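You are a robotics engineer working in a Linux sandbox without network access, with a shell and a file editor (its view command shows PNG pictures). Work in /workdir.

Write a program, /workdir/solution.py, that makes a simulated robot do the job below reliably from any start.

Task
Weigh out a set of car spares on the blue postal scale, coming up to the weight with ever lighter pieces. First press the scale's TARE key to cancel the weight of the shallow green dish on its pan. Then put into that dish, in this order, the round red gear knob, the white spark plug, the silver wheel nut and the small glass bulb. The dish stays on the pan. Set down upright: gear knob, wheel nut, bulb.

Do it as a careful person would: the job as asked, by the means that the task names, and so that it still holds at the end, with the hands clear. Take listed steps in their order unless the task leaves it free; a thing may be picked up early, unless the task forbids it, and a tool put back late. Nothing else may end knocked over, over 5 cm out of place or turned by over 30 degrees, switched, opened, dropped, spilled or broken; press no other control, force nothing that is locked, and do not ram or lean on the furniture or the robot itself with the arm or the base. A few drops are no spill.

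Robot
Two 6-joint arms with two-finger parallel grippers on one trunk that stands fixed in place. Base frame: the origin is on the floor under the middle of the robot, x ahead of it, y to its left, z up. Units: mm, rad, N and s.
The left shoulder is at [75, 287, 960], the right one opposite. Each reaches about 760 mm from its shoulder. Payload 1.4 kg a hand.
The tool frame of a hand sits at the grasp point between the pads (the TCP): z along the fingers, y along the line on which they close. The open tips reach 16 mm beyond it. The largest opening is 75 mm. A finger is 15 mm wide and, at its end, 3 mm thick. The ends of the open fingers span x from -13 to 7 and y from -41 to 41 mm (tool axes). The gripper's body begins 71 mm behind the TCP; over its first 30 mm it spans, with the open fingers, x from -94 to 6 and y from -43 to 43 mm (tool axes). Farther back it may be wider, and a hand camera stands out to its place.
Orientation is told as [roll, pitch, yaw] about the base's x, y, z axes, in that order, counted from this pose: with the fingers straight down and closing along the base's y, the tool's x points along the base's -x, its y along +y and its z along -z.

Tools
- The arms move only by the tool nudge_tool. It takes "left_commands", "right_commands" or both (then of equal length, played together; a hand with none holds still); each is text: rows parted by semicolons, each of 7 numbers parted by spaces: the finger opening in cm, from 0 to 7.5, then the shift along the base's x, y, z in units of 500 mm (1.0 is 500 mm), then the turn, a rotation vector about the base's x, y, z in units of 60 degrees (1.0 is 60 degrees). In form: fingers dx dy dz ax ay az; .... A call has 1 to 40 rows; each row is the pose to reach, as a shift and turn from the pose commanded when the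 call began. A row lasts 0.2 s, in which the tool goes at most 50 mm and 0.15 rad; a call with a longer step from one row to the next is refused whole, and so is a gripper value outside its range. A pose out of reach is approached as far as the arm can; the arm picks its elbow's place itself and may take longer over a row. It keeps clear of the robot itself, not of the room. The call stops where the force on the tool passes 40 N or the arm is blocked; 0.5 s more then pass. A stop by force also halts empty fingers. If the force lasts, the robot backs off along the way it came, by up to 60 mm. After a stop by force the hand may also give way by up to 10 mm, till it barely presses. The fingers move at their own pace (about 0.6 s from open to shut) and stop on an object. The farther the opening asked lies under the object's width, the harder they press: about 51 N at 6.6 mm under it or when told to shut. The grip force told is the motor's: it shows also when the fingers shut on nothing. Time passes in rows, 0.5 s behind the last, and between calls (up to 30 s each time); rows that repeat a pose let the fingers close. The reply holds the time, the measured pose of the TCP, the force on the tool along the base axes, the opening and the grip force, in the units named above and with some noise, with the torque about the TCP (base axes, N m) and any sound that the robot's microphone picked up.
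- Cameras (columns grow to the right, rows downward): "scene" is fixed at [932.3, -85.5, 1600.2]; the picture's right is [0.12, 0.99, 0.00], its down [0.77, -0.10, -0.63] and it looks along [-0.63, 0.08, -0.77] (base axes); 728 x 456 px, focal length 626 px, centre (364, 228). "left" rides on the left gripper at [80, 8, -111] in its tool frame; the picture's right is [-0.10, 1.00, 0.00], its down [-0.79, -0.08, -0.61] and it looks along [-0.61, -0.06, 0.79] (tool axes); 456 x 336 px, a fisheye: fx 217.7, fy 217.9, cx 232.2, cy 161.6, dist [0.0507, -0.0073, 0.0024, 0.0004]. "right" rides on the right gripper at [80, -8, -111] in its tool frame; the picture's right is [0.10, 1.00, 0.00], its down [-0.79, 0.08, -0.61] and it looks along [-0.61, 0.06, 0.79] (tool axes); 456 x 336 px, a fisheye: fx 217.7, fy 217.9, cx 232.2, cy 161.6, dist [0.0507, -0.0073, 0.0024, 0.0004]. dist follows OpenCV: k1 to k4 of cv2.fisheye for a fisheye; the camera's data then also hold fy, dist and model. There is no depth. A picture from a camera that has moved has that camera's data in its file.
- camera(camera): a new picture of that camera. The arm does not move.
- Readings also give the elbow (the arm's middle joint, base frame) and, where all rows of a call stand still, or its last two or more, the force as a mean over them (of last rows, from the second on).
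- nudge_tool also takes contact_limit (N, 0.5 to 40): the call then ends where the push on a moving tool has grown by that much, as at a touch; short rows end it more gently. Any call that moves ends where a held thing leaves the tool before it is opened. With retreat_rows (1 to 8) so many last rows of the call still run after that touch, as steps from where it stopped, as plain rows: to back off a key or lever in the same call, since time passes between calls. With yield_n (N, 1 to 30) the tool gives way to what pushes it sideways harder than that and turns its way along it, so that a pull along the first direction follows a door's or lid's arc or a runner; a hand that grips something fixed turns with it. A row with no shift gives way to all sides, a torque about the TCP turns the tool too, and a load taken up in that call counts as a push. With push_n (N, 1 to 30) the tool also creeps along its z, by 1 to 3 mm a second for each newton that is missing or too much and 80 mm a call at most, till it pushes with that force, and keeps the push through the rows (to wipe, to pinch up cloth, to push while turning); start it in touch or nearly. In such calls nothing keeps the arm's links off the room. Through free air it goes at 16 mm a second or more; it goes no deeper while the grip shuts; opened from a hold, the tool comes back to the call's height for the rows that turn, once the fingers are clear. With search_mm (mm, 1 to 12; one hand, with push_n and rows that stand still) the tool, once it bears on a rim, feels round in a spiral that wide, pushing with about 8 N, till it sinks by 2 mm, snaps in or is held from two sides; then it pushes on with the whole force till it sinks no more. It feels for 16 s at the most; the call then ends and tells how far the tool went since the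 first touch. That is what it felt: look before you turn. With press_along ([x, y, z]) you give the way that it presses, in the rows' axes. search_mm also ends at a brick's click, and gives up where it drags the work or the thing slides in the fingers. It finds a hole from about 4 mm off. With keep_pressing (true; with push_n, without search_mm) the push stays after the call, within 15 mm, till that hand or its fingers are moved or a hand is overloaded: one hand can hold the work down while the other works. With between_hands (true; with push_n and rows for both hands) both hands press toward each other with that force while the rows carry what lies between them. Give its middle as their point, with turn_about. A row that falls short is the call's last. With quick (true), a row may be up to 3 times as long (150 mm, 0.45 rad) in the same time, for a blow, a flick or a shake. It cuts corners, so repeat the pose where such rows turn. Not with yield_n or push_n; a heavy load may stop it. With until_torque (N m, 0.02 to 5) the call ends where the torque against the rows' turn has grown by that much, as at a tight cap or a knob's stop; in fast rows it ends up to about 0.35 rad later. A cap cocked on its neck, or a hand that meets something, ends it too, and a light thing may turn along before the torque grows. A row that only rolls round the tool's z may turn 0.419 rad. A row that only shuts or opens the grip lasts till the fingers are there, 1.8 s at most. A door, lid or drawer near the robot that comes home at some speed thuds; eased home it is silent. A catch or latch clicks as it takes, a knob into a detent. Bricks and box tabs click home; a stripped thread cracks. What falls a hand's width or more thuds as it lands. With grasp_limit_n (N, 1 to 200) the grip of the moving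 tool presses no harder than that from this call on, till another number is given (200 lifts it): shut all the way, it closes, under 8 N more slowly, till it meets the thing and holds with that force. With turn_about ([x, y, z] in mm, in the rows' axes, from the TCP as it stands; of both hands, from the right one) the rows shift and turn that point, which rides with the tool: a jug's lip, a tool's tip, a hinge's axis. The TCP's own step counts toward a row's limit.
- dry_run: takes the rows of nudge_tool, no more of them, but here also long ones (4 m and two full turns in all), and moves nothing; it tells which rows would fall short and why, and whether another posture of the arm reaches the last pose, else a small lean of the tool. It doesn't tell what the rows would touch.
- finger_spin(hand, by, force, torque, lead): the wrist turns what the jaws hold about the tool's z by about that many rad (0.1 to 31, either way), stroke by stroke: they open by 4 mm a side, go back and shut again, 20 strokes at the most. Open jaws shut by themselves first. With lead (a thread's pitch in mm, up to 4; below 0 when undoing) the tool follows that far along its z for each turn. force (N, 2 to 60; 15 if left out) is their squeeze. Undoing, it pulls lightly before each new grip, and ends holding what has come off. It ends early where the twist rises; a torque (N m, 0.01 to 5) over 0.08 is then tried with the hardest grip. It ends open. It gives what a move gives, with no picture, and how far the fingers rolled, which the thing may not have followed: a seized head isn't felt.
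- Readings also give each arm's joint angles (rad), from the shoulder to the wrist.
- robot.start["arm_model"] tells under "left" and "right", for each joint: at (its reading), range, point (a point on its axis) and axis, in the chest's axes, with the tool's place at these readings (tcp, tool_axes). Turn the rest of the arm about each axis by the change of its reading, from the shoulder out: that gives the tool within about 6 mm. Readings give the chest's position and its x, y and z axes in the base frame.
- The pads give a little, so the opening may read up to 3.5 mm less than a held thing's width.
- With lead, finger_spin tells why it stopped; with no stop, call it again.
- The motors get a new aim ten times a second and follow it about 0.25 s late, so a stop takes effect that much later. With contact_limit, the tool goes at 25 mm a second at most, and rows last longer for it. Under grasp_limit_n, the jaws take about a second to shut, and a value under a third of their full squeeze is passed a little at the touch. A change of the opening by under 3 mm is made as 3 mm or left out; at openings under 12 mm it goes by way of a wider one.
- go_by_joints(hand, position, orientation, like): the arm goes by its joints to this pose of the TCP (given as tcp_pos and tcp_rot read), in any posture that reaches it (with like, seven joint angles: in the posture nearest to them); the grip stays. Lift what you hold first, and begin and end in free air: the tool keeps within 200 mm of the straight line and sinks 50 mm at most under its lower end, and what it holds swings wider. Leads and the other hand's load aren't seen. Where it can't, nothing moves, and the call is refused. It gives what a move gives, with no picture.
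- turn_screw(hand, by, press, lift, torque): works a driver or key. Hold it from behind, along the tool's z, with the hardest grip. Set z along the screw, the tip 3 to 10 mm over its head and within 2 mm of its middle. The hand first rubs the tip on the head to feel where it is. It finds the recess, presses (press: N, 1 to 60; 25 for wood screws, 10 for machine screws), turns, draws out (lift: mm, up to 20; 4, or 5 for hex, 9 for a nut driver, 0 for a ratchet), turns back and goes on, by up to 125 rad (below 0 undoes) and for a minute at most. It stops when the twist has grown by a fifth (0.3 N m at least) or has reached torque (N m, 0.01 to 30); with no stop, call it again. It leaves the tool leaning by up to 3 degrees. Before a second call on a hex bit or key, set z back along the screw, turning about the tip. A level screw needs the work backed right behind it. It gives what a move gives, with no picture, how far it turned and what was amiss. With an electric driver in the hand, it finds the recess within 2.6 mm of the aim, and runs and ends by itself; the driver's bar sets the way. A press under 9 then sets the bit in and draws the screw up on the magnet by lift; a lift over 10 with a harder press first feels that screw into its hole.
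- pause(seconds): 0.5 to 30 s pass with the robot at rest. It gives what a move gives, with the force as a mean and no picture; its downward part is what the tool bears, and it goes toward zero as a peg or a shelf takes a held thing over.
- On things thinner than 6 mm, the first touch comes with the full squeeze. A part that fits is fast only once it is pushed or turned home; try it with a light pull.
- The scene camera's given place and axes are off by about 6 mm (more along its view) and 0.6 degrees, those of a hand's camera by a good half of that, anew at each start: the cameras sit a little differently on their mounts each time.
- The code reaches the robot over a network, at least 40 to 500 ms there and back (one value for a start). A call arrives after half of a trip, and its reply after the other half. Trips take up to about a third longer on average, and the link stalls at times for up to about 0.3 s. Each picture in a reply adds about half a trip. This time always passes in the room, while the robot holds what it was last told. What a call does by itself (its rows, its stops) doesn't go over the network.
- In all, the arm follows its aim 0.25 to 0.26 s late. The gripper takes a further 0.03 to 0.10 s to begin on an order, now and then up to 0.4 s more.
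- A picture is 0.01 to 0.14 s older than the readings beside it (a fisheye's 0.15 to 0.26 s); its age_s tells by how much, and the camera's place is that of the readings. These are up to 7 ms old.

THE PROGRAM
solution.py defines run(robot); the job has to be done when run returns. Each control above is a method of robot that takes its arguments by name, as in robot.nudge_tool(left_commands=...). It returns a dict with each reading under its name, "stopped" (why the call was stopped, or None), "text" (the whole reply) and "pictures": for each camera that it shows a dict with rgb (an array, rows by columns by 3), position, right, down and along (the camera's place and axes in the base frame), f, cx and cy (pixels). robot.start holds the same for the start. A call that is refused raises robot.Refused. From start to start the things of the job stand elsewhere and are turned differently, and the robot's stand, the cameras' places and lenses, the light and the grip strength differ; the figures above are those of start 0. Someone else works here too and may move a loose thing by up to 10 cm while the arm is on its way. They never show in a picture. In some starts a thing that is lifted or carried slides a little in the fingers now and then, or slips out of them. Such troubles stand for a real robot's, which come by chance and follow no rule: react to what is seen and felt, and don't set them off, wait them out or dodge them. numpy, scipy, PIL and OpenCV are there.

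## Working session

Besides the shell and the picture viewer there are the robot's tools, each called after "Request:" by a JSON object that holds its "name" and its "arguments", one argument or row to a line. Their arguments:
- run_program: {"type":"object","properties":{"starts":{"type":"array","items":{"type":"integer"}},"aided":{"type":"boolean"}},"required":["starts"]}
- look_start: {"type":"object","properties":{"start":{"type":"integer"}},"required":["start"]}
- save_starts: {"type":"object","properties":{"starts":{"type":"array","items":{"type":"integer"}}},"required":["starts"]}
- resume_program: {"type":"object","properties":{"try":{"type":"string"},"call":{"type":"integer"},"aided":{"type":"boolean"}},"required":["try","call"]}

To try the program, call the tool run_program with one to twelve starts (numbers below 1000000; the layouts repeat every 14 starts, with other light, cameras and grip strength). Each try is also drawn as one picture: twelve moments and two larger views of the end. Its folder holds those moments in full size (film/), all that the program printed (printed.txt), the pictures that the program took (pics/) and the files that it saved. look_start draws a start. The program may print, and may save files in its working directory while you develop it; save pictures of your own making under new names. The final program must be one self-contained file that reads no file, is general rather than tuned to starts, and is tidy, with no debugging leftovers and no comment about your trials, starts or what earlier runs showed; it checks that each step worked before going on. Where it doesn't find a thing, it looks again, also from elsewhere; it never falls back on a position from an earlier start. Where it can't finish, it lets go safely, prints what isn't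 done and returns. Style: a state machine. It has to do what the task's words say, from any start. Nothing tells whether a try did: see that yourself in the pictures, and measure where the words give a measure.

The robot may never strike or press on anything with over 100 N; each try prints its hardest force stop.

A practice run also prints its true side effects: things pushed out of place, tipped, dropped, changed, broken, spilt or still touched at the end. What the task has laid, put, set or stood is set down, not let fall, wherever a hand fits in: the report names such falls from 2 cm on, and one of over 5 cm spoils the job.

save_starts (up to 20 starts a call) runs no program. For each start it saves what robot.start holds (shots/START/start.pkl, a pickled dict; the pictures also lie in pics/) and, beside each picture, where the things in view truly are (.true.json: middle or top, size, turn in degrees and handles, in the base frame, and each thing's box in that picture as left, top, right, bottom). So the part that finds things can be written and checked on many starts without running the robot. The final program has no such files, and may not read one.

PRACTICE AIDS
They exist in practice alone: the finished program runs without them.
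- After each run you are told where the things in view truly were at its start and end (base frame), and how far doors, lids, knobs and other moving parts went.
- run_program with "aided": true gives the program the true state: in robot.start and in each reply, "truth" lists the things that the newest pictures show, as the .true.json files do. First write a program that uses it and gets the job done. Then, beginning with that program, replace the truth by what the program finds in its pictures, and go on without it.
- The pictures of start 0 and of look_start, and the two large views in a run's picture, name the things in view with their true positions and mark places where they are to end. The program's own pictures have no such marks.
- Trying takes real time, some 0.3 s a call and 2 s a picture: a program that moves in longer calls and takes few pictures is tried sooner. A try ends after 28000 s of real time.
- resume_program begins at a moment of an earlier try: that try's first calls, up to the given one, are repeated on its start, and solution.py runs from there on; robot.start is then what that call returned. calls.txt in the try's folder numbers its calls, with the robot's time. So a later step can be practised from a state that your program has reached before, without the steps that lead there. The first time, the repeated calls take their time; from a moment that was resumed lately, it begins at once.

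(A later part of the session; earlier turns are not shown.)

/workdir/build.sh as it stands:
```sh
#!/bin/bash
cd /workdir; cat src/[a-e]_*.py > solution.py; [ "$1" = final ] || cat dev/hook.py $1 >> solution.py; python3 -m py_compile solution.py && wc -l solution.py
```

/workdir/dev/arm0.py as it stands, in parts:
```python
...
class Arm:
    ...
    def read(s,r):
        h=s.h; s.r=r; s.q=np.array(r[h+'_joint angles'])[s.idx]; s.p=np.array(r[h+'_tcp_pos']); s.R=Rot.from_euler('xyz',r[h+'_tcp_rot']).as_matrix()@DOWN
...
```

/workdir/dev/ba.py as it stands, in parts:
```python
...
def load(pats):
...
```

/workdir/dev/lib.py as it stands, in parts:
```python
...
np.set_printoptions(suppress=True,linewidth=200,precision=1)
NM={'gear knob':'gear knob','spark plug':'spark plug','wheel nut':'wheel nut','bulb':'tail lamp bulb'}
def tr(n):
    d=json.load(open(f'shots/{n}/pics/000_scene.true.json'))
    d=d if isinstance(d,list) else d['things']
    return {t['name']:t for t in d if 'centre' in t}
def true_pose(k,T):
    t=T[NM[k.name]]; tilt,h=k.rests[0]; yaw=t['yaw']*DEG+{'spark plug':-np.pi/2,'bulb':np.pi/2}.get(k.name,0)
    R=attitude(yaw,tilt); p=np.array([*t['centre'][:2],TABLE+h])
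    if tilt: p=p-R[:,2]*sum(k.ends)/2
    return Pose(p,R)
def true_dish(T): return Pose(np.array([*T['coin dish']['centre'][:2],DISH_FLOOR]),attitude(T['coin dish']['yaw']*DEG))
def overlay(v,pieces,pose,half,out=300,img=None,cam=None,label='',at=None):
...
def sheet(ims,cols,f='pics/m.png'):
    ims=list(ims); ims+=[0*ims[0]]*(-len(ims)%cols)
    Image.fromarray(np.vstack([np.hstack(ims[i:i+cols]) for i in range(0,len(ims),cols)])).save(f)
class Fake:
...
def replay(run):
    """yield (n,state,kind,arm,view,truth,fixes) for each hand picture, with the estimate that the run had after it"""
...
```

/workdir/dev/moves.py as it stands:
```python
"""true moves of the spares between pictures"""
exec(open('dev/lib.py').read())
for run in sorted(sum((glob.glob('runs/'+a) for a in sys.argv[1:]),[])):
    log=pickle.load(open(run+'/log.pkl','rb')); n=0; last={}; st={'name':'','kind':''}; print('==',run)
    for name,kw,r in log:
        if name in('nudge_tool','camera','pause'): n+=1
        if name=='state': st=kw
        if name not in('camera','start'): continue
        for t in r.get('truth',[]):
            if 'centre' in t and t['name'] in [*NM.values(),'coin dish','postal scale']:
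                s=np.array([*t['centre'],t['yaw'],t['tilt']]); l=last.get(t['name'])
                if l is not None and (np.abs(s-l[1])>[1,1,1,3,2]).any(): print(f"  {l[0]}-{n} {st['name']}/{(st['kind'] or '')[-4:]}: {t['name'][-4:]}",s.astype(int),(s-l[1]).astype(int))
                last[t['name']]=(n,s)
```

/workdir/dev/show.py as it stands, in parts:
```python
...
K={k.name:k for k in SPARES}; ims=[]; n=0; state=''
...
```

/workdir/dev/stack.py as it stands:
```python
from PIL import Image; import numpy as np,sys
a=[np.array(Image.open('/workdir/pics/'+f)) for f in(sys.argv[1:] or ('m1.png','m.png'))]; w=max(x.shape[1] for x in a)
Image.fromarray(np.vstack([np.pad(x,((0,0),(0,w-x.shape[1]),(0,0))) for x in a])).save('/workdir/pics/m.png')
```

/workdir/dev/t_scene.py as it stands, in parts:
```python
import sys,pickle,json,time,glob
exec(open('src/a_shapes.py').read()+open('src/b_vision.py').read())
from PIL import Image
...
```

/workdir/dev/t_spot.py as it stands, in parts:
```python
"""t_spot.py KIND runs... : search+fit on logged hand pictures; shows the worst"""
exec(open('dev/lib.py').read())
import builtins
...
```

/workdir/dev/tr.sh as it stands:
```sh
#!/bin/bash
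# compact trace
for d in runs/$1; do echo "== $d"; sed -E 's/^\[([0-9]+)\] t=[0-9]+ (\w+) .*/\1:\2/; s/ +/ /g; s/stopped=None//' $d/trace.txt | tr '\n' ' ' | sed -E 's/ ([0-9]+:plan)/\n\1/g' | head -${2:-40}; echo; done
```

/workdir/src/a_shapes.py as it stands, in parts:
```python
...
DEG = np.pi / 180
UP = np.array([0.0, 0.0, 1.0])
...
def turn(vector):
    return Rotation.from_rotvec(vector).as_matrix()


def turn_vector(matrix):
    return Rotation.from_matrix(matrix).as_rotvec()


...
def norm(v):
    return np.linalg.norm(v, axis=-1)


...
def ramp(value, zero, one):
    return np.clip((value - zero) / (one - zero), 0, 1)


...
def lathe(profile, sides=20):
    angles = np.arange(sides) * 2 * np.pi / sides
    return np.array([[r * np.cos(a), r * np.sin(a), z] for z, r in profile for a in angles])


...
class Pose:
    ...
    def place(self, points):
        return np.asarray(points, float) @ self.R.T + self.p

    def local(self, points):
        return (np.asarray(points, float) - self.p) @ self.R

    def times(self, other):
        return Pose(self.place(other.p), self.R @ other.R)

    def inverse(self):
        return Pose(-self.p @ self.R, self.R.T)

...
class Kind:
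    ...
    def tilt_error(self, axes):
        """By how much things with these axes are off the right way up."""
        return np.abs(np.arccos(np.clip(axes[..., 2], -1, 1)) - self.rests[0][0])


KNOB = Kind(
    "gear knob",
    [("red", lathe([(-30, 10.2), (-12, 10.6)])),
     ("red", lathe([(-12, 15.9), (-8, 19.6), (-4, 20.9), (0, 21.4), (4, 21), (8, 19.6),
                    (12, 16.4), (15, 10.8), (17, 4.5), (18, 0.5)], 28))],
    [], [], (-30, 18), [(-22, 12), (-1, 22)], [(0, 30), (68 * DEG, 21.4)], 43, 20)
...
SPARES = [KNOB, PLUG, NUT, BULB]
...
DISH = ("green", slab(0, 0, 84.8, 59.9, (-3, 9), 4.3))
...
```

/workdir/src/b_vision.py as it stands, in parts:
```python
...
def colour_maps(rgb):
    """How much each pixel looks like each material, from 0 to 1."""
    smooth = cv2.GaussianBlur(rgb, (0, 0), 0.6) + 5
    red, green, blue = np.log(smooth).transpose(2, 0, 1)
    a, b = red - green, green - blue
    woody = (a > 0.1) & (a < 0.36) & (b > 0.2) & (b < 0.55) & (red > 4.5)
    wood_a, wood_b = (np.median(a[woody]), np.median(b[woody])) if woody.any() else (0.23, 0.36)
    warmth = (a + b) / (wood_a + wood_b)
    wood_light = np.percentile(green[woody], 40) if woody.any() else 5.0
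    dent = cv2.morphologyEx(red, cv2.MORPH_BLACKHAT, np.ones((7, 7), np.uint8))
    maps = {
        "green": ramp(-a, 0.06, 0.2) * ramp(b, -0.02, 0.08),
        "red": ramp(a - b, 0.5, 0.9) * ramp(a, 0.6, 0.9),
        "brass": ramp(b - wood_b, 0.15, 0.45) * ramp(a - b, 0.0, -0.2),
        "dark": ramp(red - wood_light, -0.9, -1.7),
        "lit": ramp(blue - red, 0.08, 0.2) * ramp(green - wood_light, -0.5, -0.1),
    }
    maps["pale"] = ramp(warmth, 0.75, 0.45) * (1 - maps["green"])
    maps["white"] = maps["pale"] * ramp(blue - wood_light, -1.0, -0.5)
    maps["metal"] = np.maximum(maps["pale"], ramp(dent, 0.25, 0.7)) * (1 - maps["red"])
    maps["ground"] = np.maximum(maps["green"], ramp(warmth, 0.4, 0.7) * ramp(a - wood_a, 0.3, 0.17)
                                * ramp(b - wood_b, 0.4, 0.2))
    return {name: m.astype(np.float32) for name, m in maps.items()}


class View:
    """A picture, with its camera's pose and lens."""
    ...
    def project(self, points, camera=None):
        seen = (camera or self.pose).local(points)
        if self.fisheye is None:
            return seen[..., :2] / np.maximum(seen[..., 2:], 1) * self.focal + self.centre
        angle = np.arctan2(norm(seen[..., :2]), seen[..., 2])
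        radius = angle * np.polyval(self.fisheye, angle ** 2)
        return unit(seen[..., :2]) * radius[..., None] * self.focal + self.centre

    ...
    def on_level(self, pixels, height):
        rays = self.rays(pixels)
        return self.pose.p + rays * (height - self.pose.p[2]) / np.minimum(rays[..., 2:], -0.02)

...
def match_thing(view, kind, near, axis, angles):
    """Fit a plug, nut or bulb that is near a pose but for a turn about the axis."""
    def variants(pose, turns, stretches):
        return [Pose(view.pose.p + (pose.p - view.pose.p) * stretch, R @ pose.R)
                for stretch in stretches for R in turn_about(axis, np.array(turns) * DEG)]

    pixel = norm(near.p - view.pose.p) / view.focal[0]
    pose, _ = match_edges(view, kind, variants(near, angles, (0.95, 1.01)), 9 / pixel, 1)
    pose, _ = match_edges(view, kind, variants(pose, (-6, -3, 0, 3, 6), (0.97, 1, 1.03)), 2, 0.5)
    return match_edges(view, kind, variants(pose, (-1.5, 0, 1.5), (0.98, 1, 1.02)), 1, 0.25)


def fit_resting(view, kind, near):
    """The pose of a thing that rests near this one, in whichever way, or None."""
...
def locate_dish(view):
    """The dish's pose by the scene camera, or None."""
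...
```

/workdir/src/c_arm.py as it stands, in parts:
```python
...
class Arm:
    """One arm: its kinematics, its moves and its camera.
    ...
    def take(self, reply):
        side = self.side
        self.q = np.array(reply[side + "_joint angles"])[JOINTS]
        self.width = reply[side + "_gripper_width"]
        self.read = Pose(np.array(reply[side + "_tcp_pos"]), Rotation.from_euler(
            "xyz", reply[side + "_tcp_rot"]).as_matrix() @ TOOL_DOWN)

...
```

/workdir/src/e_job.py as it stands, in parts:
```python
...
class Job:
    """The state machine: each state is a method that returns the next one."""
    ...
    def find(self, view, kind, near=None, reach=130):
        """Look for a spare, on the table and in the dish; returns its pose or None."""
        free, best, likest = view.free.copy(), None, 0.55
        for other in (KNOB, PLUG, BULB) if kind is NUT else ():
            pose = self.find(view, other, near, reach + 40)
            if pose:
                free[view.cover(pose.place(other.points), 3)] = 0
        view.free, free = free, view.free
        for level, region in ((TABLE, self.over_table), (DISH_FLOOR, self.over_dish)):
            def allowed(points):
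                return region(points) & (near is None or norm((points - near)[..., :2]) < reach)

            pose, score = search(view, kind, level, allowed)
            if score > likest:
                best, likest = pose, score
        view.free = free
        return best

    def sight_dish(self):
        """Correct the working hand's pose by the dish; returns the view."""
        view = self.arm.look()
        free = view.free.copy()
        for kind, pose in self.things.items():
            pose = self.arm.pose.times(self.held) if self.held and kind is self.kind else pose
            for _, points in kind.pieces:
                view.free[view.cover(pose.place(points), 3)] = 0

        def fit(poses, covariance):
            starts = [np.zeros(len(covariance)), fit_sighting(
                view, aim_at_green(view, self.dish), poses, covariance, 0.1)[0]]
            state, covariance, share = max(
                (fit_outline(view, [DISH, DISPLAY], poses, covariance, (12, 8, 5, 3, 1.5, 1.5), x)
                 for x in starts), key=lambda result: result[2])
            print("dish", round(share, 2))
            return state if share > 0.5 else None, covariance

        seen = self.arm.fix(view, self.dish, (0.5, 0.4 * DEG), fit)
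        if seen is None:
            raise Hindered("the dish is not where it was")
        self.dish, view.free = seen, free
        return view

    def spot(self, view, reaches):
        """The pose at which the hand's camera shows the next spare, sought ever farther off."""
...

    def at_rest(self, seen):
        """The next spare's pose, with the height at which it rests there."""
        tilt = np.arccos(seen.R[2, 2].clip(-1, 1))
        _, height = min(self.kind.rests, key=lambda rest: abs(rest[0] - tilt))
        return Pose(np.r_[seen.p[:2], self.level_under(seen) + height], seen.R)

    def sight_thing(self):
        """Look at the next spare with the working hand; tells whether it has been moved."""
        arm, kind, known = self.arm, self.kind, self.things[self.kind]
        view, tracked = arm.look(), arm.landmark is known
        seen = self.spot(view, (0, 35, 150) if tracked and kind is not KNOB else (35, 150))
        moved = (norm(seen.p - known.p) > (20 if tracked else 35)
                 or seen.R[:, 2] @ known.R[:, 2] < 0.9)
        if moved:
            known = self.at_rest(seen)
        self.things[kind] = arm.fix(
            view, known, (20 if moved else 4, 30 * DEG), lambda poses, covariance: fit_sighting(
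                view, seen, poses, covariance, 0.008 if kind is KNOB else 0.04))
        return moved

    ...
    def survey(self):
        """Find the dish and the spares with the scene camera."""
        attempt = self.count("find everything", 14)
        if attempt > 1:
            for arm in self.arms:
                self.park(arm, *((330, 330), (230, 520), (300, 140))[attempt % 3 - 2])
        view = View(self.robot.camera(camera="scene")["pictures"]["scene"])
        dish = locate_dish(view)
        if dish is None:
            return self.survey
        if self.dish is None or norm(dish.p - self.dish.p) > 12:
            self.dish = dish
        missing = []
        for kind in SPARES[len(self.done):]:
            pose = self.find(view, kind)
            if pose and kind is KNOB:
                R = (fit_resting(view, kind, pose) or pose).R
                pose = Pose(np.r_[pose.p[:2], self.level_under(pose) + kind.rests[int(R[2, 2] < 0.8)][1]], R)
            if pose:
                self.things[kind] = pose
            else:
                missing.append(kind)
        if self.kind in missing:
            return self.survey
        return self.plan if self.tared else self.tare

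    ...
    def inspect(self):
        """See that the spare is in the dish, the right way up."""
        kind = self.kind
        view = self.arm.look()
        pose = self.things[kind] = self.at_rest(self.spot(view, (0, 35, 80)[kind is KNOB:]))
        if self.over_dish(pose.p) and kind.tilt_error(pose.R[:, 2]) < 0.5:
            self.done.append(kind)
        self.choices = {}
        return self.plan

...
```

View /workdir/pics/m.png

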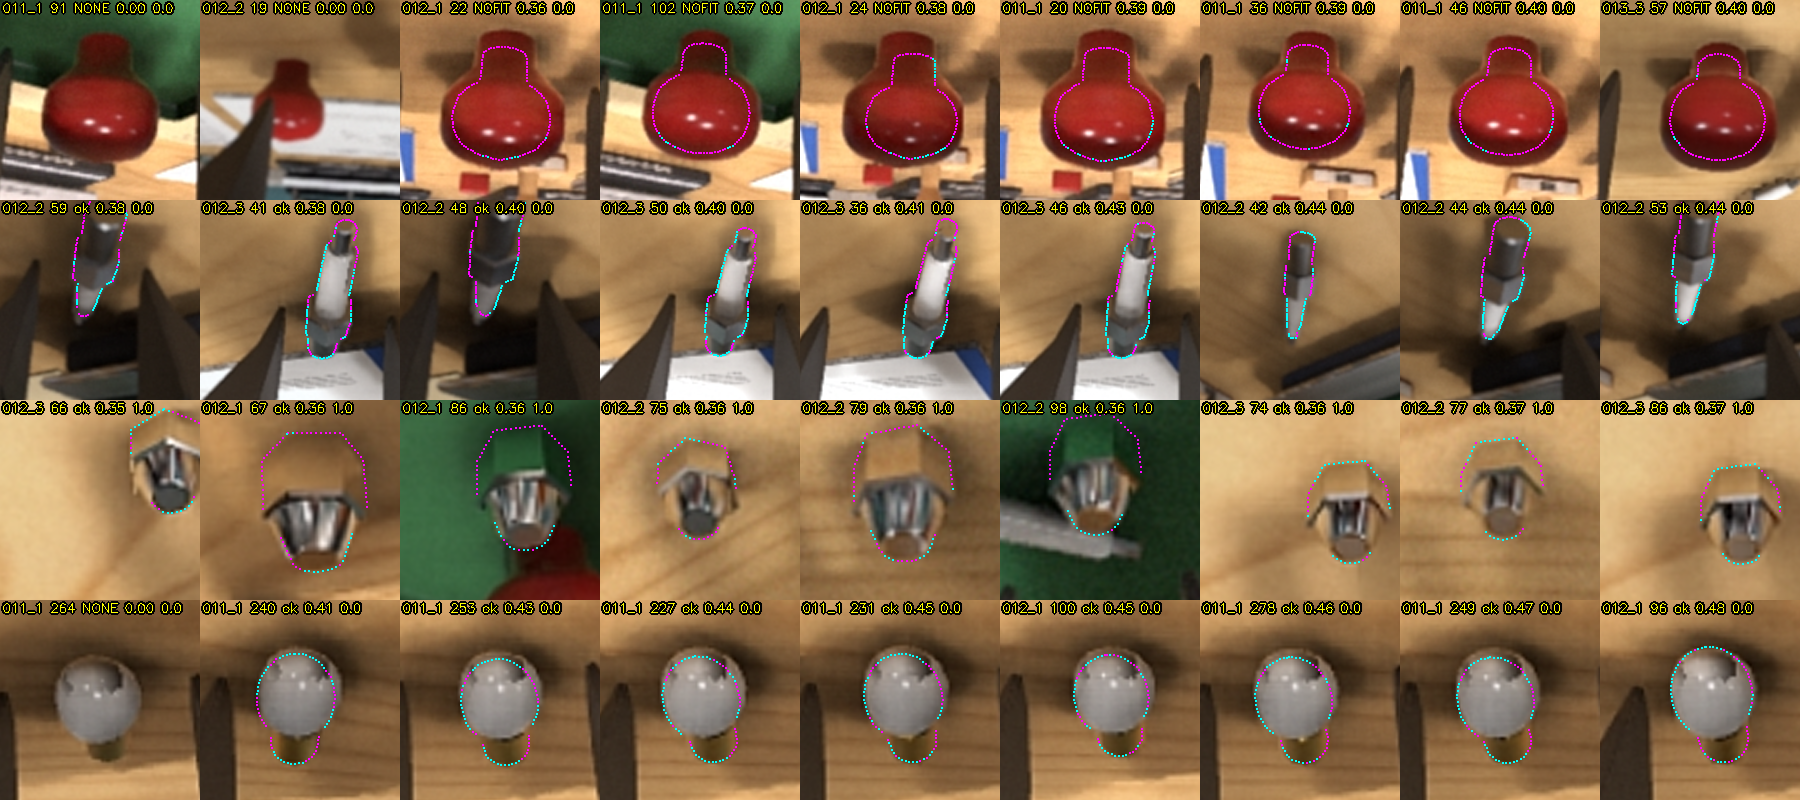

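```bash
cd /workdir && cat > dev/t_red.py <<'E'
exec(open('dev/lib.py').read())
ims=[];ms=[];ms2=[]
for run,ns in(('011_start1',(20,36,91,102)),('012_start2',(19,28,32)),('013_start3',(57,)),('013_start5',(19,))):
    for n,st,kind,a,v,T,fx in replay('runs/'+run):
        if n in ns:
            c=np.array(T['gear knob']['centre']); P=Pose(c,np.eye(3))
            ims.append(overlay(v,None,P,55,200)); ms.append(overlay(v,None,P,55,200,img=v.maps['red']))
            l=np.log(cv2.GaussianBlur(v.rgb,(0,0),.6)+5); ms2.append(overlay(v,None,P,55,200,img=np.clip((l[...,0]-l[...,1])/1.5,0,1)))
        if n>max(ns): break
sheet(ims+ms+ms2,9)
E
python3 dev/t_red.py
```

```text
(no output)
```

View /workdir/pics/m.png

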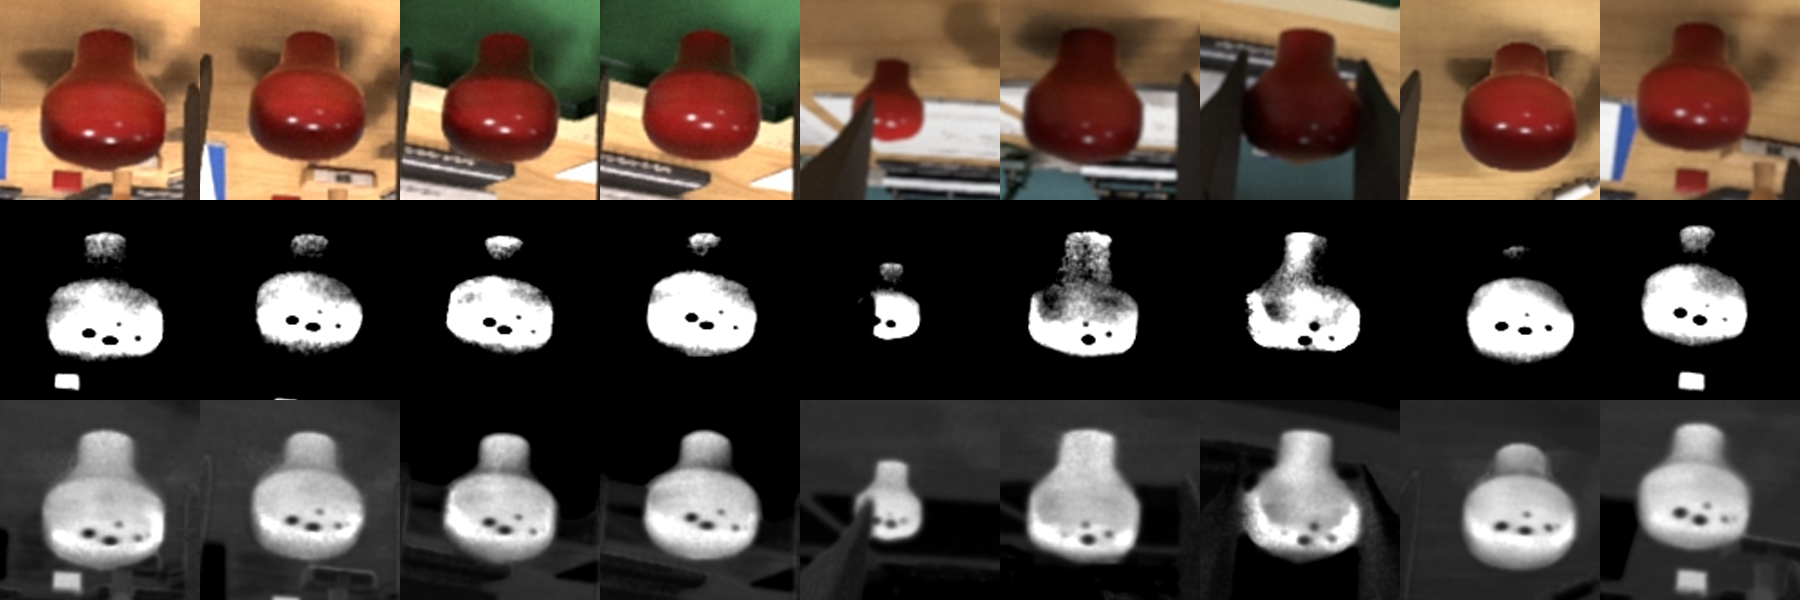

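```bash
cd /workdir && python3 - <<'E'
s=open('src/b_vision.py').read()
s=s.replace('"red": ramp(a - b, 0.5, 0.9) * ramp(a, 0.6, 0.9)','"red": ramp(a - b, 0.12, 0.35) * ramp(a, 0.4, 0.7)')
s=s.replace("variants(near, angles, (0.95, 1.01))","variants(near, angles, (0.9, 0.96, 1.02))")
open('src/b_vision.py','w').write(s)
s=open('src/a_shapes.py').read()
s=s.replace("lathe([(-12, 15.9), (-8, 19.6)","lathe([(-17, 11.5), (-8, 19.6)")
open('src/a_shapes.py','w').write(s)
E
OMP_NUM_THREADS=1 S=9 N=30 python3 dev/t_spot.py KNOB '009*' '011*' '012*' '013*'; cp pics/m.png pics/m1.png;  N=20 OMP_NUM_THREADS=1 python3 dev/t_spot.py BULB '011*' '012*'; python3 dev/stack.py
cat > dev/t_survey.py <<'E'
"""scene-camera finding on shots and logged scene pictures"""
exec(open('dev/lib.py').read())
import builtins
def print(*a): pass
def cases():
    for n in range(20):
        st=pickle.load(open(f'shots/{n}/start.pkl','rb')); yield f'shot{n}',st,st['pictures']['scene'],tr(n)
    for run in sorted(sum((glob.glob('runs/'+a) for a in sys.argv[1:]),[])):
        log=pickle.load(open(run+'/log.pkl','rb')); n=k=0
        for name,kw,r in log:
            if name in('nudge_tool','camera','pause'): n+=1
            if name=='camera' and kw['camera']=='scene' and n>1 and k<3:
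                k+=1; yield f'{run[5:]} {n}',log[0][2],r['pictures']['scene'],{t['name']:t for t in r['truth'] if 'centre' in t}
E={k:[] for k in SPARES}
for name,st,pic,T in cases():
    job=Job(Fake(st)); v=View(pic); job.dish=locate_dish(v)
    if job.dish is None: builtins.print(name,'NO DISH'); continue
    D=true_dish(T)
    for k in SPARES:
        if NM[k.name] not in T: continue
        p=job.locate(v,k); t=true_pose(k,T); t.p[2]+=39*(T[NM[k.name]]['centre'][2]>815)
        if p is None: builtins.print(name,k.name,'none'); continue
        e=job.dish.local(p.p)-D.local(t.p); E[k].append(e)
        if norm(e)>10 or p.R[:,2]@t.R[:,2]<.96: builtins.print(name,k.name,e,np.degrees(np.arccos(p.R[:,2]@t.R[:,2])).round())
for k in E: builtins.print(k.name,np.mean(E[k],0),np.std(E[k],0))
E
python3 - <<'E'
s=open('/workdir/src/e_job.py').read()
a=s.index("            pose = self.find(view, kind)\n            if pose and kind is KNOB"); b=s.index("            if pose:\n                self.things[kind] = pose")
s=s[:a]+"            pose = self.locate(view, kind)\n"+s[b:]
s=s.replace('''    def sight_dish(self):''','''    def locate(self, view, kind):
        """A spare's pose by the scene camera, or None."""
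        pose = self.find(view, kind)
        seen = fit_resting(view, kind, pose) if pose and kind is KNOB else None
        if seen:
            height = self.at_rest(kind, Pose(pose.p, seen.R)).p[2]
            return Pose(view.on_level(view.project(seen.p), height), seen.R)
        return pose

    def sight_dish(self):''')
s=s.replace('''    def at_rest(self, seen):
        """The next spare's pose''','''    def at_rest(self, kind, seen):
        """A spare's pose''').replace("min(self.kind.rests, key","min(kind.rests, key").replace("self.at_rest(seen)","self.at_rest(kind, seen)").replace("self.at_rest(self.spot(","self.at_rest(kind, self.spot(")
open('/workdir/src/e_job.py','w').write(s)
E
OMP_NUM_THREADS=1 python3 dev/t_survey.py '011*' '012*' '013*'
```

```text
gear knob 91 [ 73.   81.   88.5  97.  100. ]
bulb 24 [ 0.  43.3 52.8 56.  64. ]
shot10 wheel nut [  61.7 -126.1   -0. ] 0.0
shot13 bulb [0.4 1.3 0. ] 17.0Traceback (most recent call last):
  File "/workdir/dev/t_survey.py", line 18, in <module>
    D=true_dish(T)
  File "<string>", line 15, in true_dish
KeyError: 'coin dish'
```

View /workdir/pics/m.png

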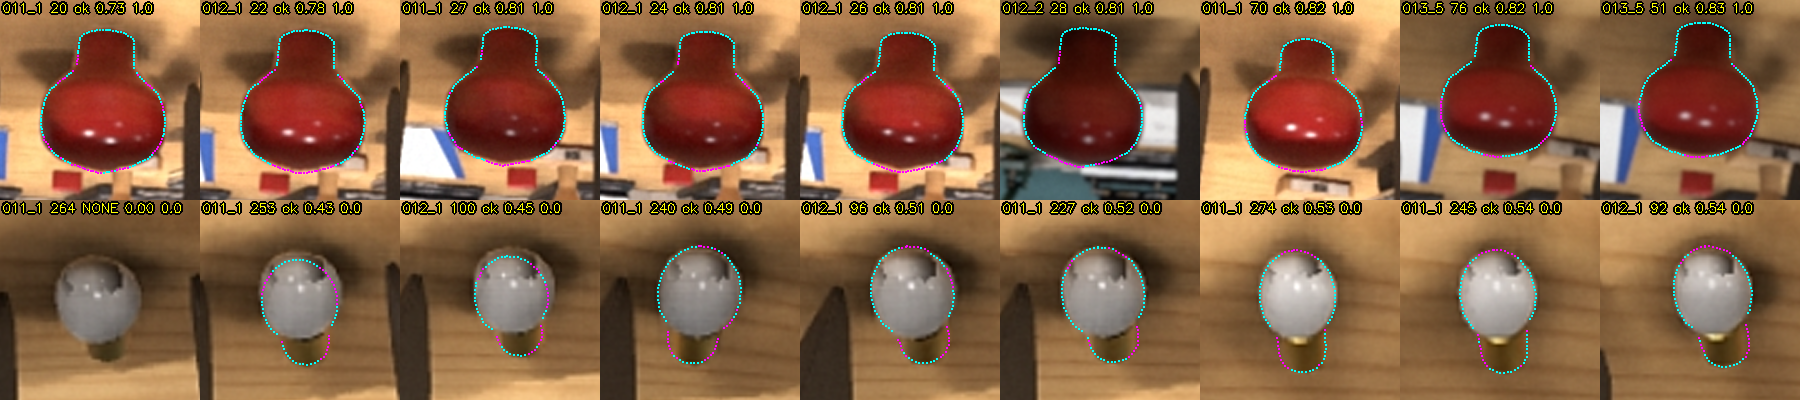

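```bash
cd /workdir && sed -i "s/    D=true_dish(T)/    D=true_dish(T if 'coin dish' in T else {t['name']:t for t in st['truth'] if 'centre' in t})/" dev/t_survey.py && OMP_NUM_THREADS=1 python3 dev/t_survey.py '011*' '012*' '013*'; ./build.sh
```

```text
shot10 wheel nut [  61.7 -126.1   -0. ] 0.0
shot13 bulb [0.4 1.3 0. ] 17.0
011_start1 63 gear knob [-193.9  362.8   -3. ] 0.0
012_start1 112 spark plug [ -2.  -17.5   0. ] 174.0
012_start1 112 bulb none
012_start1 115 spark plug [ -1.7 -17.3  -0. ] 174.0
012_start1 115 bulb none
012_start1 118 spark plug [ -1.7 -17.6   0. ] 174.0
012_start1 118 bulb none
gear knob [-3.9 10.3 -0.1] [32.6 60.5  0.5]
spark plug [-0.2 -1.4 -0. ] [2.5 5.6 0. ]
wheel nut [ 6.1 -4.3  0. ] [ 9.9 21.   0. ]
bulb [ 1.7  0.7 -0. ] [2.3 2.  0. ]
1590 solution.py
```

Request:
{"name": "run_program", "arguments": {
  "starts": [3,5],
  "aided": true
}}

```text
start 3: the program ran to its end; ended at 200 s after 121 calls; force stops 0; side effects: none; picture: runs/014_start3/film.png
truly, at the start (base frame, mm): postal scale tare key middle [453.0, -86.0, 809.0], slid to -0.0 (shut 0.0, open 3.0); gear knob middle [485.0, -282.0, 804.0], turned -46.0 degrees; coin dish top [562.0, -22.0, 819.0], turned 5.0 degrees; spark plug middle [627.0, -232.0, 789.0], turned 67.0 degrees; wheel nut middle [429.0, 262.0, 793.0], turned -2.0 degrees; tail lamp bulb middle [515.0, 219.0, 790.0], turned -17.0 degrees; postal scale middle [534.0, -24.0, 798.0], turned -85.0 degrees; coin dish middle [562.0, -22.0, 822.0], turned 5.0 degrees
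truly, at the end (base frame, mm): postal scale tare key middle [453.0, -86.0, 809.0], slid to -0.0 (shut 0.0, open 3.0); gear knob middle [523.0, -43.0, 844.0], turned -2.0 degrees; coin dish top [562.0, -22.0, 819.0], turned 5.0 degrees; spark plug middle [584.0, -42.0, 829.0], turned 117.0 degrees; wheel nut middle [517.0, 3.0, 833.0], turned -76.0 degrees; tail lamp bulb middle [566.0, -11.0, 830.0], turned 45.0 degrees; postal scale middle [534.0, -24.0, 798.0], turned -85.0 degrees; coin dish middle [562.0, -22.0, 822.0], turned 5.0 degrees; envelope middle [702.0, 331.0, 782.0], turned -89.0 degrees
truly, parts that move: postal scale tare key slides from 0 (shut) to 3 (open) mm: -0 at the start, -0 to 3 on the way, -0 at the end; postage meter print key slides from 0 (shut) to 3 (open) mm: -0 at the start, -0 to -0 on the way, -0 at the end; postage meter rate key slides from 0 (shut) to 3 (open) mm: -0 at the start, -0 to -0 on the way, -0 at the end
Done.

start 5: the program ran to its end; ended at 258 s after 163 calls; force stops 0; side effects: none; picture: runs/014_start5/film.png
truly, at the start (base frame, mm): postal scale tare key middle [492.0, -54.0, 809.0], slid to -0.0 (shut 0.0, open 3.0); gear knob middle [640.0, -182.0, 804.0], turned -45.0 degrees; coin dish top [601.0, 12.0, 819.0], turned 5.0 degrees; spark plug middle [534.0, -292.0, 789.0], turned -154.0 degrees; wheel nut middle [521.0, 242.0, 793.0], turned -18.0 degrees; tail lamp bulb middle [548.0, 168.0, 790.0], turned -127.0 degrees; postal scale middle [573.0, 9.0, 798.0], turned -85.0 degrees; coin dish middle [601.0, 12.0, 822.0], turned 5.0 degrees
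truly, at the end (base frame, mm): postal scale tare key middle [492.0, -54.0, 809.0], slid to -0.0 (shut 0.0, open 3.0); gear knob middle [640.0, 27.0, 844.0], turned -32.0 degrees; coin dish top [601.0, 11.0, 819.0], turned 5.0 degrees; spark plug middle [593.0, -11.0, 829.0], turned -86.0 degrees; wheel nut middle [552.0, 19.0, 833.0], turned -30.0 degrees; tail lamp bulb middle [591.0, 37.0, 830.0], turned -116.0 degrees; postal scale middle [573.0, 9.0, 798.0], turned -85.0 degrees; coin dish middle [601.0, 11.0, 822.0], turned 5.0 degrees
truly, parts that move: postal scale tare key slides from 0 (shut) to 3 (open) mm: -0 at the start, -0 to 3 on the way, -0 at the end; postage meter print key slides from 0 (shut) to 3 (open) mm: -0 at the start, -0 to -0 on the way, -0 at the end
carry: stopped in row 5 (right hand): the held thing left the tool; the commanded pose is now the measured one
Done.
```

```bash
cd /workdir && dev/tr.sh '014*' 9; python3 dev/moves.py '014_start5'
```

```text
== runs/014_start3
0:survey fit 1.0 1:tare dish 0.85 dish 0.79 dish 0.81 display None  [15]  ['heard: click'] dish 0.84 display 34
14:plan  right lean 22 twist 0 open 75 cost 0.6/2.5 at [-44. -20. 19.] thing [ 495. -272. 810.] 14:approach fit 0.98 16:descend fit 0.99 fit 0.97 miss [1.5 0.4 0.3] 22:close width 42.6 23:carry 25:set_down dish 0.96 dish 0.94 held 0.74 slid [ 1.9 -0.3 -2.6] -0.0 rest [2.1 2.2 4.5] 36:inspect fit 1.0
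37:plan  right lean 30 twist 0 open 46 cost 2.3/4.0 at [ 23. -24. 9.] thing [ 644. -226. 789.] 37:approach fit 0.43 39:descend fit 0.36 fit 0.39 miss [1.9 0.6 0.6] 49:close width 14.5 50:carry 52:set_down dish 0.92 dish 0.76 held 0.39 slid [ 1.4 -0.3 -0.9] 3.0 rest [0.6 0.4 5.3] 62:inspect fit 0.46
63:plan  left lean 22 twist 330 open 50 cost 0.7/1.7 at [-44. 30. 14.] thing [438. 272. 789.] 63:approach dish 0.83 rival 0.27 fit 0.38
68:plan  left lean 22 twist 330 open 50 cost 0.6/1.5 at [-44. 30. 14.] thing [437. 275. 789.] 68:approach rival 0.24 fit 0.33 70:descend rival 0.25 fit 0.38 rival 0.25 fit 0.43 miss [0.5 2.7 0.3] 77:close width 19.4 78:carry 80:set_down dish 0.89 dish 0.86 held 0.37 slid [-1.9 -0.5 2.1] -1.0 rest [2.7 1. 2.1] 92:inspect rival 0.24 fit 0.38
93:plan  left lean 30 twist 180 open 50 cost 3.1/4.1 at [ 4. 16. 10.] thing [522. 235. 790.] 93:approach fit 0.51 95:descend fit 0.46 fit 0.47 miss [1.2 1.2 0.5] 103:close width 17.7 104:carry 106:set_down dish 0.92 dish 0.79 held 0.48 slid [-3.6 -1.4 9.8] 21.0 rest [ 3.1 -0.6 4.7] 119:inspect fit 0.53
120:plan 120:finish Done. 
== runs/014_start5
0:survey fit 1.0 1:tare dish 0.84 dish 0.81 dish 0.71 display 60  [15]  ['heard: click'] dish 0.8 display 34
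14:plan  right lean 45 twist 15 open 75 cost 10.3/10.7 at [33. 10. 18.] thing [ 638. -183. 810.] 14:approach fit 0.98 16:descend fit 0.79 fit 0.82 miss [1.5 0.1 1.5] 23:close width 43.1 24:carry 26:set_down dish 0.94 dish 0.9 held 0.85 slid [-0.2 -0.1 0.7] 1.0 rest [ 1.1 1. -1.5] 37:inspect fit 0.87
38:plan  right lean 30 twist 180 open 46 cost 2.8/3.0 at [-23. -21. 9.] thing [ 525. -285. 789.] 38:approach fit 0.43 40:descend fit 0.43 fit 0.42 miss [0.2 0.3 0.2] 50:close width 14.6 51:carry  [78] stopped=stopped in row 5 (right hand): the held thing left the tool; the commanded pose is now the measured one [] carry: stopped in row 5 (right hand): the held thing left the tool; the commanded pose is now the measured one 52:recover 54:survey
56:plan  right lean 30 twist 180 open 46 cost 2.8/3.1 at [-23. -21. 9.] thing [ 524. -283. 789.] 56:approach fit 0.45 58:descend fit 0.13 fit 0.44
61:plan  right lean 30 twist 180 open 46 cost 2.7/3.0 at [-23. -21. 9.] thing [ 572. -319. 789.] 61:approach fit 0.45 63:descend fit 0.47 fit 0.45 miss [3.2 0.5 0.3] fit 0.5 miss [0.2 1.2 0.1] 82:close width 14.6 83:carry 85:set_down dish 0.88 dish 0.93 held 0.3 slid [-10.3 -5.2 1.7] 21.0 rest [6.4 3.9 5.8] 96:inspect fit 0.44
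97:plan  left lean 22 twist 330 open 50 cost 0.7/3.6 at [-55. 20. 14.] thing [523. 243. 789.] 97:approach dish 0.77 rival 0.23 fit 0.35 102:descend rival 0.19 fit 0.37 rival 0.25 fit 0.37 miss [1.1 6.3 0.7] rival 0.28 fit 0.4 miss [1.1 0.2 0.5] 114:close width 19.6 115:carry 117:set_down dish 0.89 dish 0.87 held 0.38 slid [-4.3 0.7 6.1] -1.0 rest [ 1.7 -3. 4.8] 127:inspect rival 0.31 fit 0.42
128:plan  left lean 30 twist 0 open 50 cost 2.2/13.1 at [-16. 33. 10.] thing [554. 167. 790.] 128:approach fit 0.52 130:descend fit 0.55 fit 0.55 miss [1.5 7.8 1. ] fit 0.51 miss [0.2 1.7 0.7] 146:close width 17.6 147:carry 149:set_down dish 0.97 dish 0.81 held 0.42 slid [-5.9 0.4 8.6] -4.0 rest [2.7 0. 5.4] 161:inspect fit 0.58
162:plan 162:finish Done. 
== runs/014_start5
  23-27 set_down/knob: knob [633  23 879 -30   1] [ -7 205  75  15   1]
  27-29 set_down/knob: knob [637  26 852 -31   2] [  4   3 -27  -1   1]
  29-38 inspect/knob: knob [635  29 844 -31   0] [-2  3 -8  0 -2]
  50-56 survey/plug: plug [ 533 -290  789 -155    0] [-1  2  0 -1  0]
  58-60 descend/plug: plug [ 585 -331  789 -154    0] [ 52 -41   0   1   0]
  82-86 set_down/plug: plug [586 -16 858 -89   6] [  1 315  69  65   6]
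  86-89 set_down/plug: plug [591 -10 837 -90   4] [  5   6 -21  -1  -2]
  89-97 inspect/plug: plug [593  -7 829 -91   0] [ 2  3 -8 -1 -4]
  114-118 set_down/ nut:  nut [545  29 872 -30   2] [  24 -213   79  -12    2]
  118-120 set_down/ nut:  nut [553  22 839 -30   1] [  8  -7 -33   0  -1]
  120-128 inspect/ nut: plug [593 -11 829 -86   0] [ 0 -4  0  5  0]
  120-128 inspect/ nut:  nut [552  19 833 -30   0] [-1 -3 -6  0 -1]
  146-150 set_down/bulb: bulb [ 584   42  871 -116    1] [  36 -126   81   11    1]
  150-153 set_down/bulb: knob [640  27 844 -32   0] [ 5 -2  0 -1  0]
  150-153 set_down/bulb: bulb [ 595   37  847 -116    3] [ 11  -5 -24   0   2]
  153-162 inspect/bulb: bulb [ 591   37  830 -116    0] [ -4   0 -17   0  -3]
```

```bash
cd /workdir && cat > dev/acc.py <<'E'
"""estimated vs true pose of the held thing at the dish looks"""
exec(open('dev/lib.py').read())
for run in sorted(sum((glob.glob('runs/'+a) for a in sys.argv[1:]),[])):
    log=pickle.load(open(run+'/log.pkl','rb')); D=true_dish({t['name']:t for t in log[0][2]['truth'] if 'centre' in t}); n=0; K={k.name:k for k in SPARES}; arms={s:Arm(Fake(log[0][2]),s) for s in('left','right')}
    for name,kw,r in log:
        if name in('nudge_tool','camera','pause'): n+=1
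        if name=='state': st=kw
        if name=='camera': T={t['name']:t for t in r['truth'] if 'centre' in t}
        if name=='nudge_tool':
            [a.take(r) for a in arms.values()]
            if st['name']=='close': held=arm.pose.inverse().times(thing); held.p[1]=0; tw0=turn_vector(arm.twist)/DEG; off0=arm.offset
        if name=='fix':
            arm=arms[kw['side']]; arm.offset,arm.twist=kw['offset'],turn(kw['twist'])
            if not kw['dish']: thing=Pose(*kw['pose'])
            elif st['name']=='set_down' and NM[st['kind']] in T:
                k=K[st['kind']]; est=arm.pose.times(held); c=Pose(*kw['pose']).local(est.place(UP*sum(k.ends)/2)); t=T[NM[k.name]]
                print(run[5:],n,k.name[-4:],'true-est',D.local(t['centre'])-c,'tilt',t['tilt'],'est %.0f'%(k.tilt_error(est.R[:,2])/DEG),'held',held.p,'off',off0,arm.offset,'tw',tw0,kw['twist']/DEG)
E
python3 dev/acc.py '014*'; python3 dev/show.py 014_start5 '[82,86,89,97,114,118,120,128,146,150,153,162]' 4 1
```

```text
014_start3 26 knob true-est [ 2.4  3.3 -2.7] tilt 2 est 1 held [-2.3  0.   1.3] off [ 7.2  7.6 -0.3] [ 3.5  2.3 -0.1] tw [-0.4  1.   3.5] [0.4 0.4 2.2]
014_start3 28 knob true-est [ 2.2  3.3 -1.8] tilt 1 est 1 held [-2.3  0.   1.3] off [ 7.2  7.6 -0.3] [ 2.7  4.1 -1. ] tw [-0.4  1.   3.5] [0.3 0.2 2. ]
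014_start3 53 plug true-est [-2.   1.2 -6.2] tilt 1 est 1 held [1.3 0.  8.8] off [ 4.5 11.1 -2.3] [ 6.7  4.  -0.8] tw [-0.3 -0.1  2.2] [-0.3  0.8  2.1]
014_start3 55 plug true-est [-1.3  0.9 -2.7] tilt 2 est 2 held [1.3 0.  8.8] off [ 4.5 11.1 -2.3] [ 6.8  4.8 -3.2] tw [-0.3 -0.1  2.2] [-0.   0.5  2.2]
014_start3 81  nut true-est [ 0.6 -3.7 -2. ] tilt 1 est 1 held [2.6 0.  7.7] off [ 5.7 14.3 -2.1] [ 6.3 20.  -1.9] tw [0.4 1.4 0.1] [ 0.9  1.  -0.3]
014_start3 84  nut true-est [-0.1 -3.8 -1.6] tilt 0 est 1 held [2.6 0.  7.7] off [ 5.7 14.3 -2.1] [ 6.3 20.1 -3.9] tw [0.4 1.4 0.1] [ 1.1  1.1 -0.1]
014_start3 107 bulb true-est [ 0.9 -4.1 -6.1] tilt 3 est 2 held [1.2 0.  6.6] off [ 6.9 13.4 -0.6] [ 4.3 20.1 -0.2] tw [ 1.2  0.6 -0.2] [0.9 2.3 0.6]
014_start3 110 bulb true-est [ 0.1 -3.6 -1.9] tilt 0 est 1 held [1.2 0.  6.6] off [ 6.9 13.4 -0.6] [ 5.7 20.5 -4.8] tw [ 1.2  0.6 -0.2] [0.5 2.3 0.5]
014_start5 27 knob true-est [-1.4 -0.  -0.8] tilt 1 est 2 held [-7.  0.  1.] off [-4.  -5.7 -7.7] [ -4.1  -9.2 -14.7] tw [0.3 2.1 1. ] [0.7 3.1 0. ]
014_start5 29 knob true-est [-1.2 -0.1  0.1] tilt 2 est 2 held [-7.  0.  1.] off [-4.  -5.7 -7.7] [ -0.8  -9.5 -14.2] tw [0.3 2.1 1. ] [ 1.5  2.9 -0.9]
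014_start5 86 plug true-est [ 3.  -0.  -3.7] tilt 6 est 1 held [-0.7  0.   9.4] off [-6.7 -4.7 -3.9] [-5.2 -9.6 -9.1] tw [ 2.3  1.8 -0.4] [ 1.7  2.  -0.4]
014_start5 89 plug true-est [ 4.1 -0.  -3.9] tilt 4 est 1 held [-0.7  0.   9.4] off [-6.7 -4.7 -3.9] [ -4.1 -10.3  -9. ] tw [ 2.3  1.8 -0.4] [ 1.7  1.8 -0.7]
014_start5 118  nut true-est [ 6.7 -3.9 -3. ] tilt 2 est 1 held [-0.1  0.   8.7] off [-2.   1.2  1.4] [-7.5  5.9  2.1] tw [ 0.4 -1.5  2.5] [ 0.8 -2.   2.4]
014_start5 120  nut true-est [ 6.6 -4.4 -3. ] tilt 1 est 0 held [-0.1  0.   8.7] off [-2.   1.2  1.4] [-8.1  5.6  2.8] tw [ 0.4 -1.5  2.5] [ 0.7 -1.7  2.5]
014_start5 150 bulb true-est [ 4.9 -3.6 -4.2] tilt 1 est 0 held [-1.1  0.   8.2] off [-2.4  2.3  1.9] [-9.6  4.2  4.6] tw [ 0.8 -1.7  2.8] [ 0.8 -1.1  2.9]
014_start5 153 bulb true-est [ 5.2 -3.2 -3. ] tilt 3 est 2 held [-1.1  0.   8.2] off [-2.4  2.3  1.9] [-9.5  4.7  4.3] tw [ 0.8 -1.7  2.8] [ 0.8 -1.3  2.9]
```

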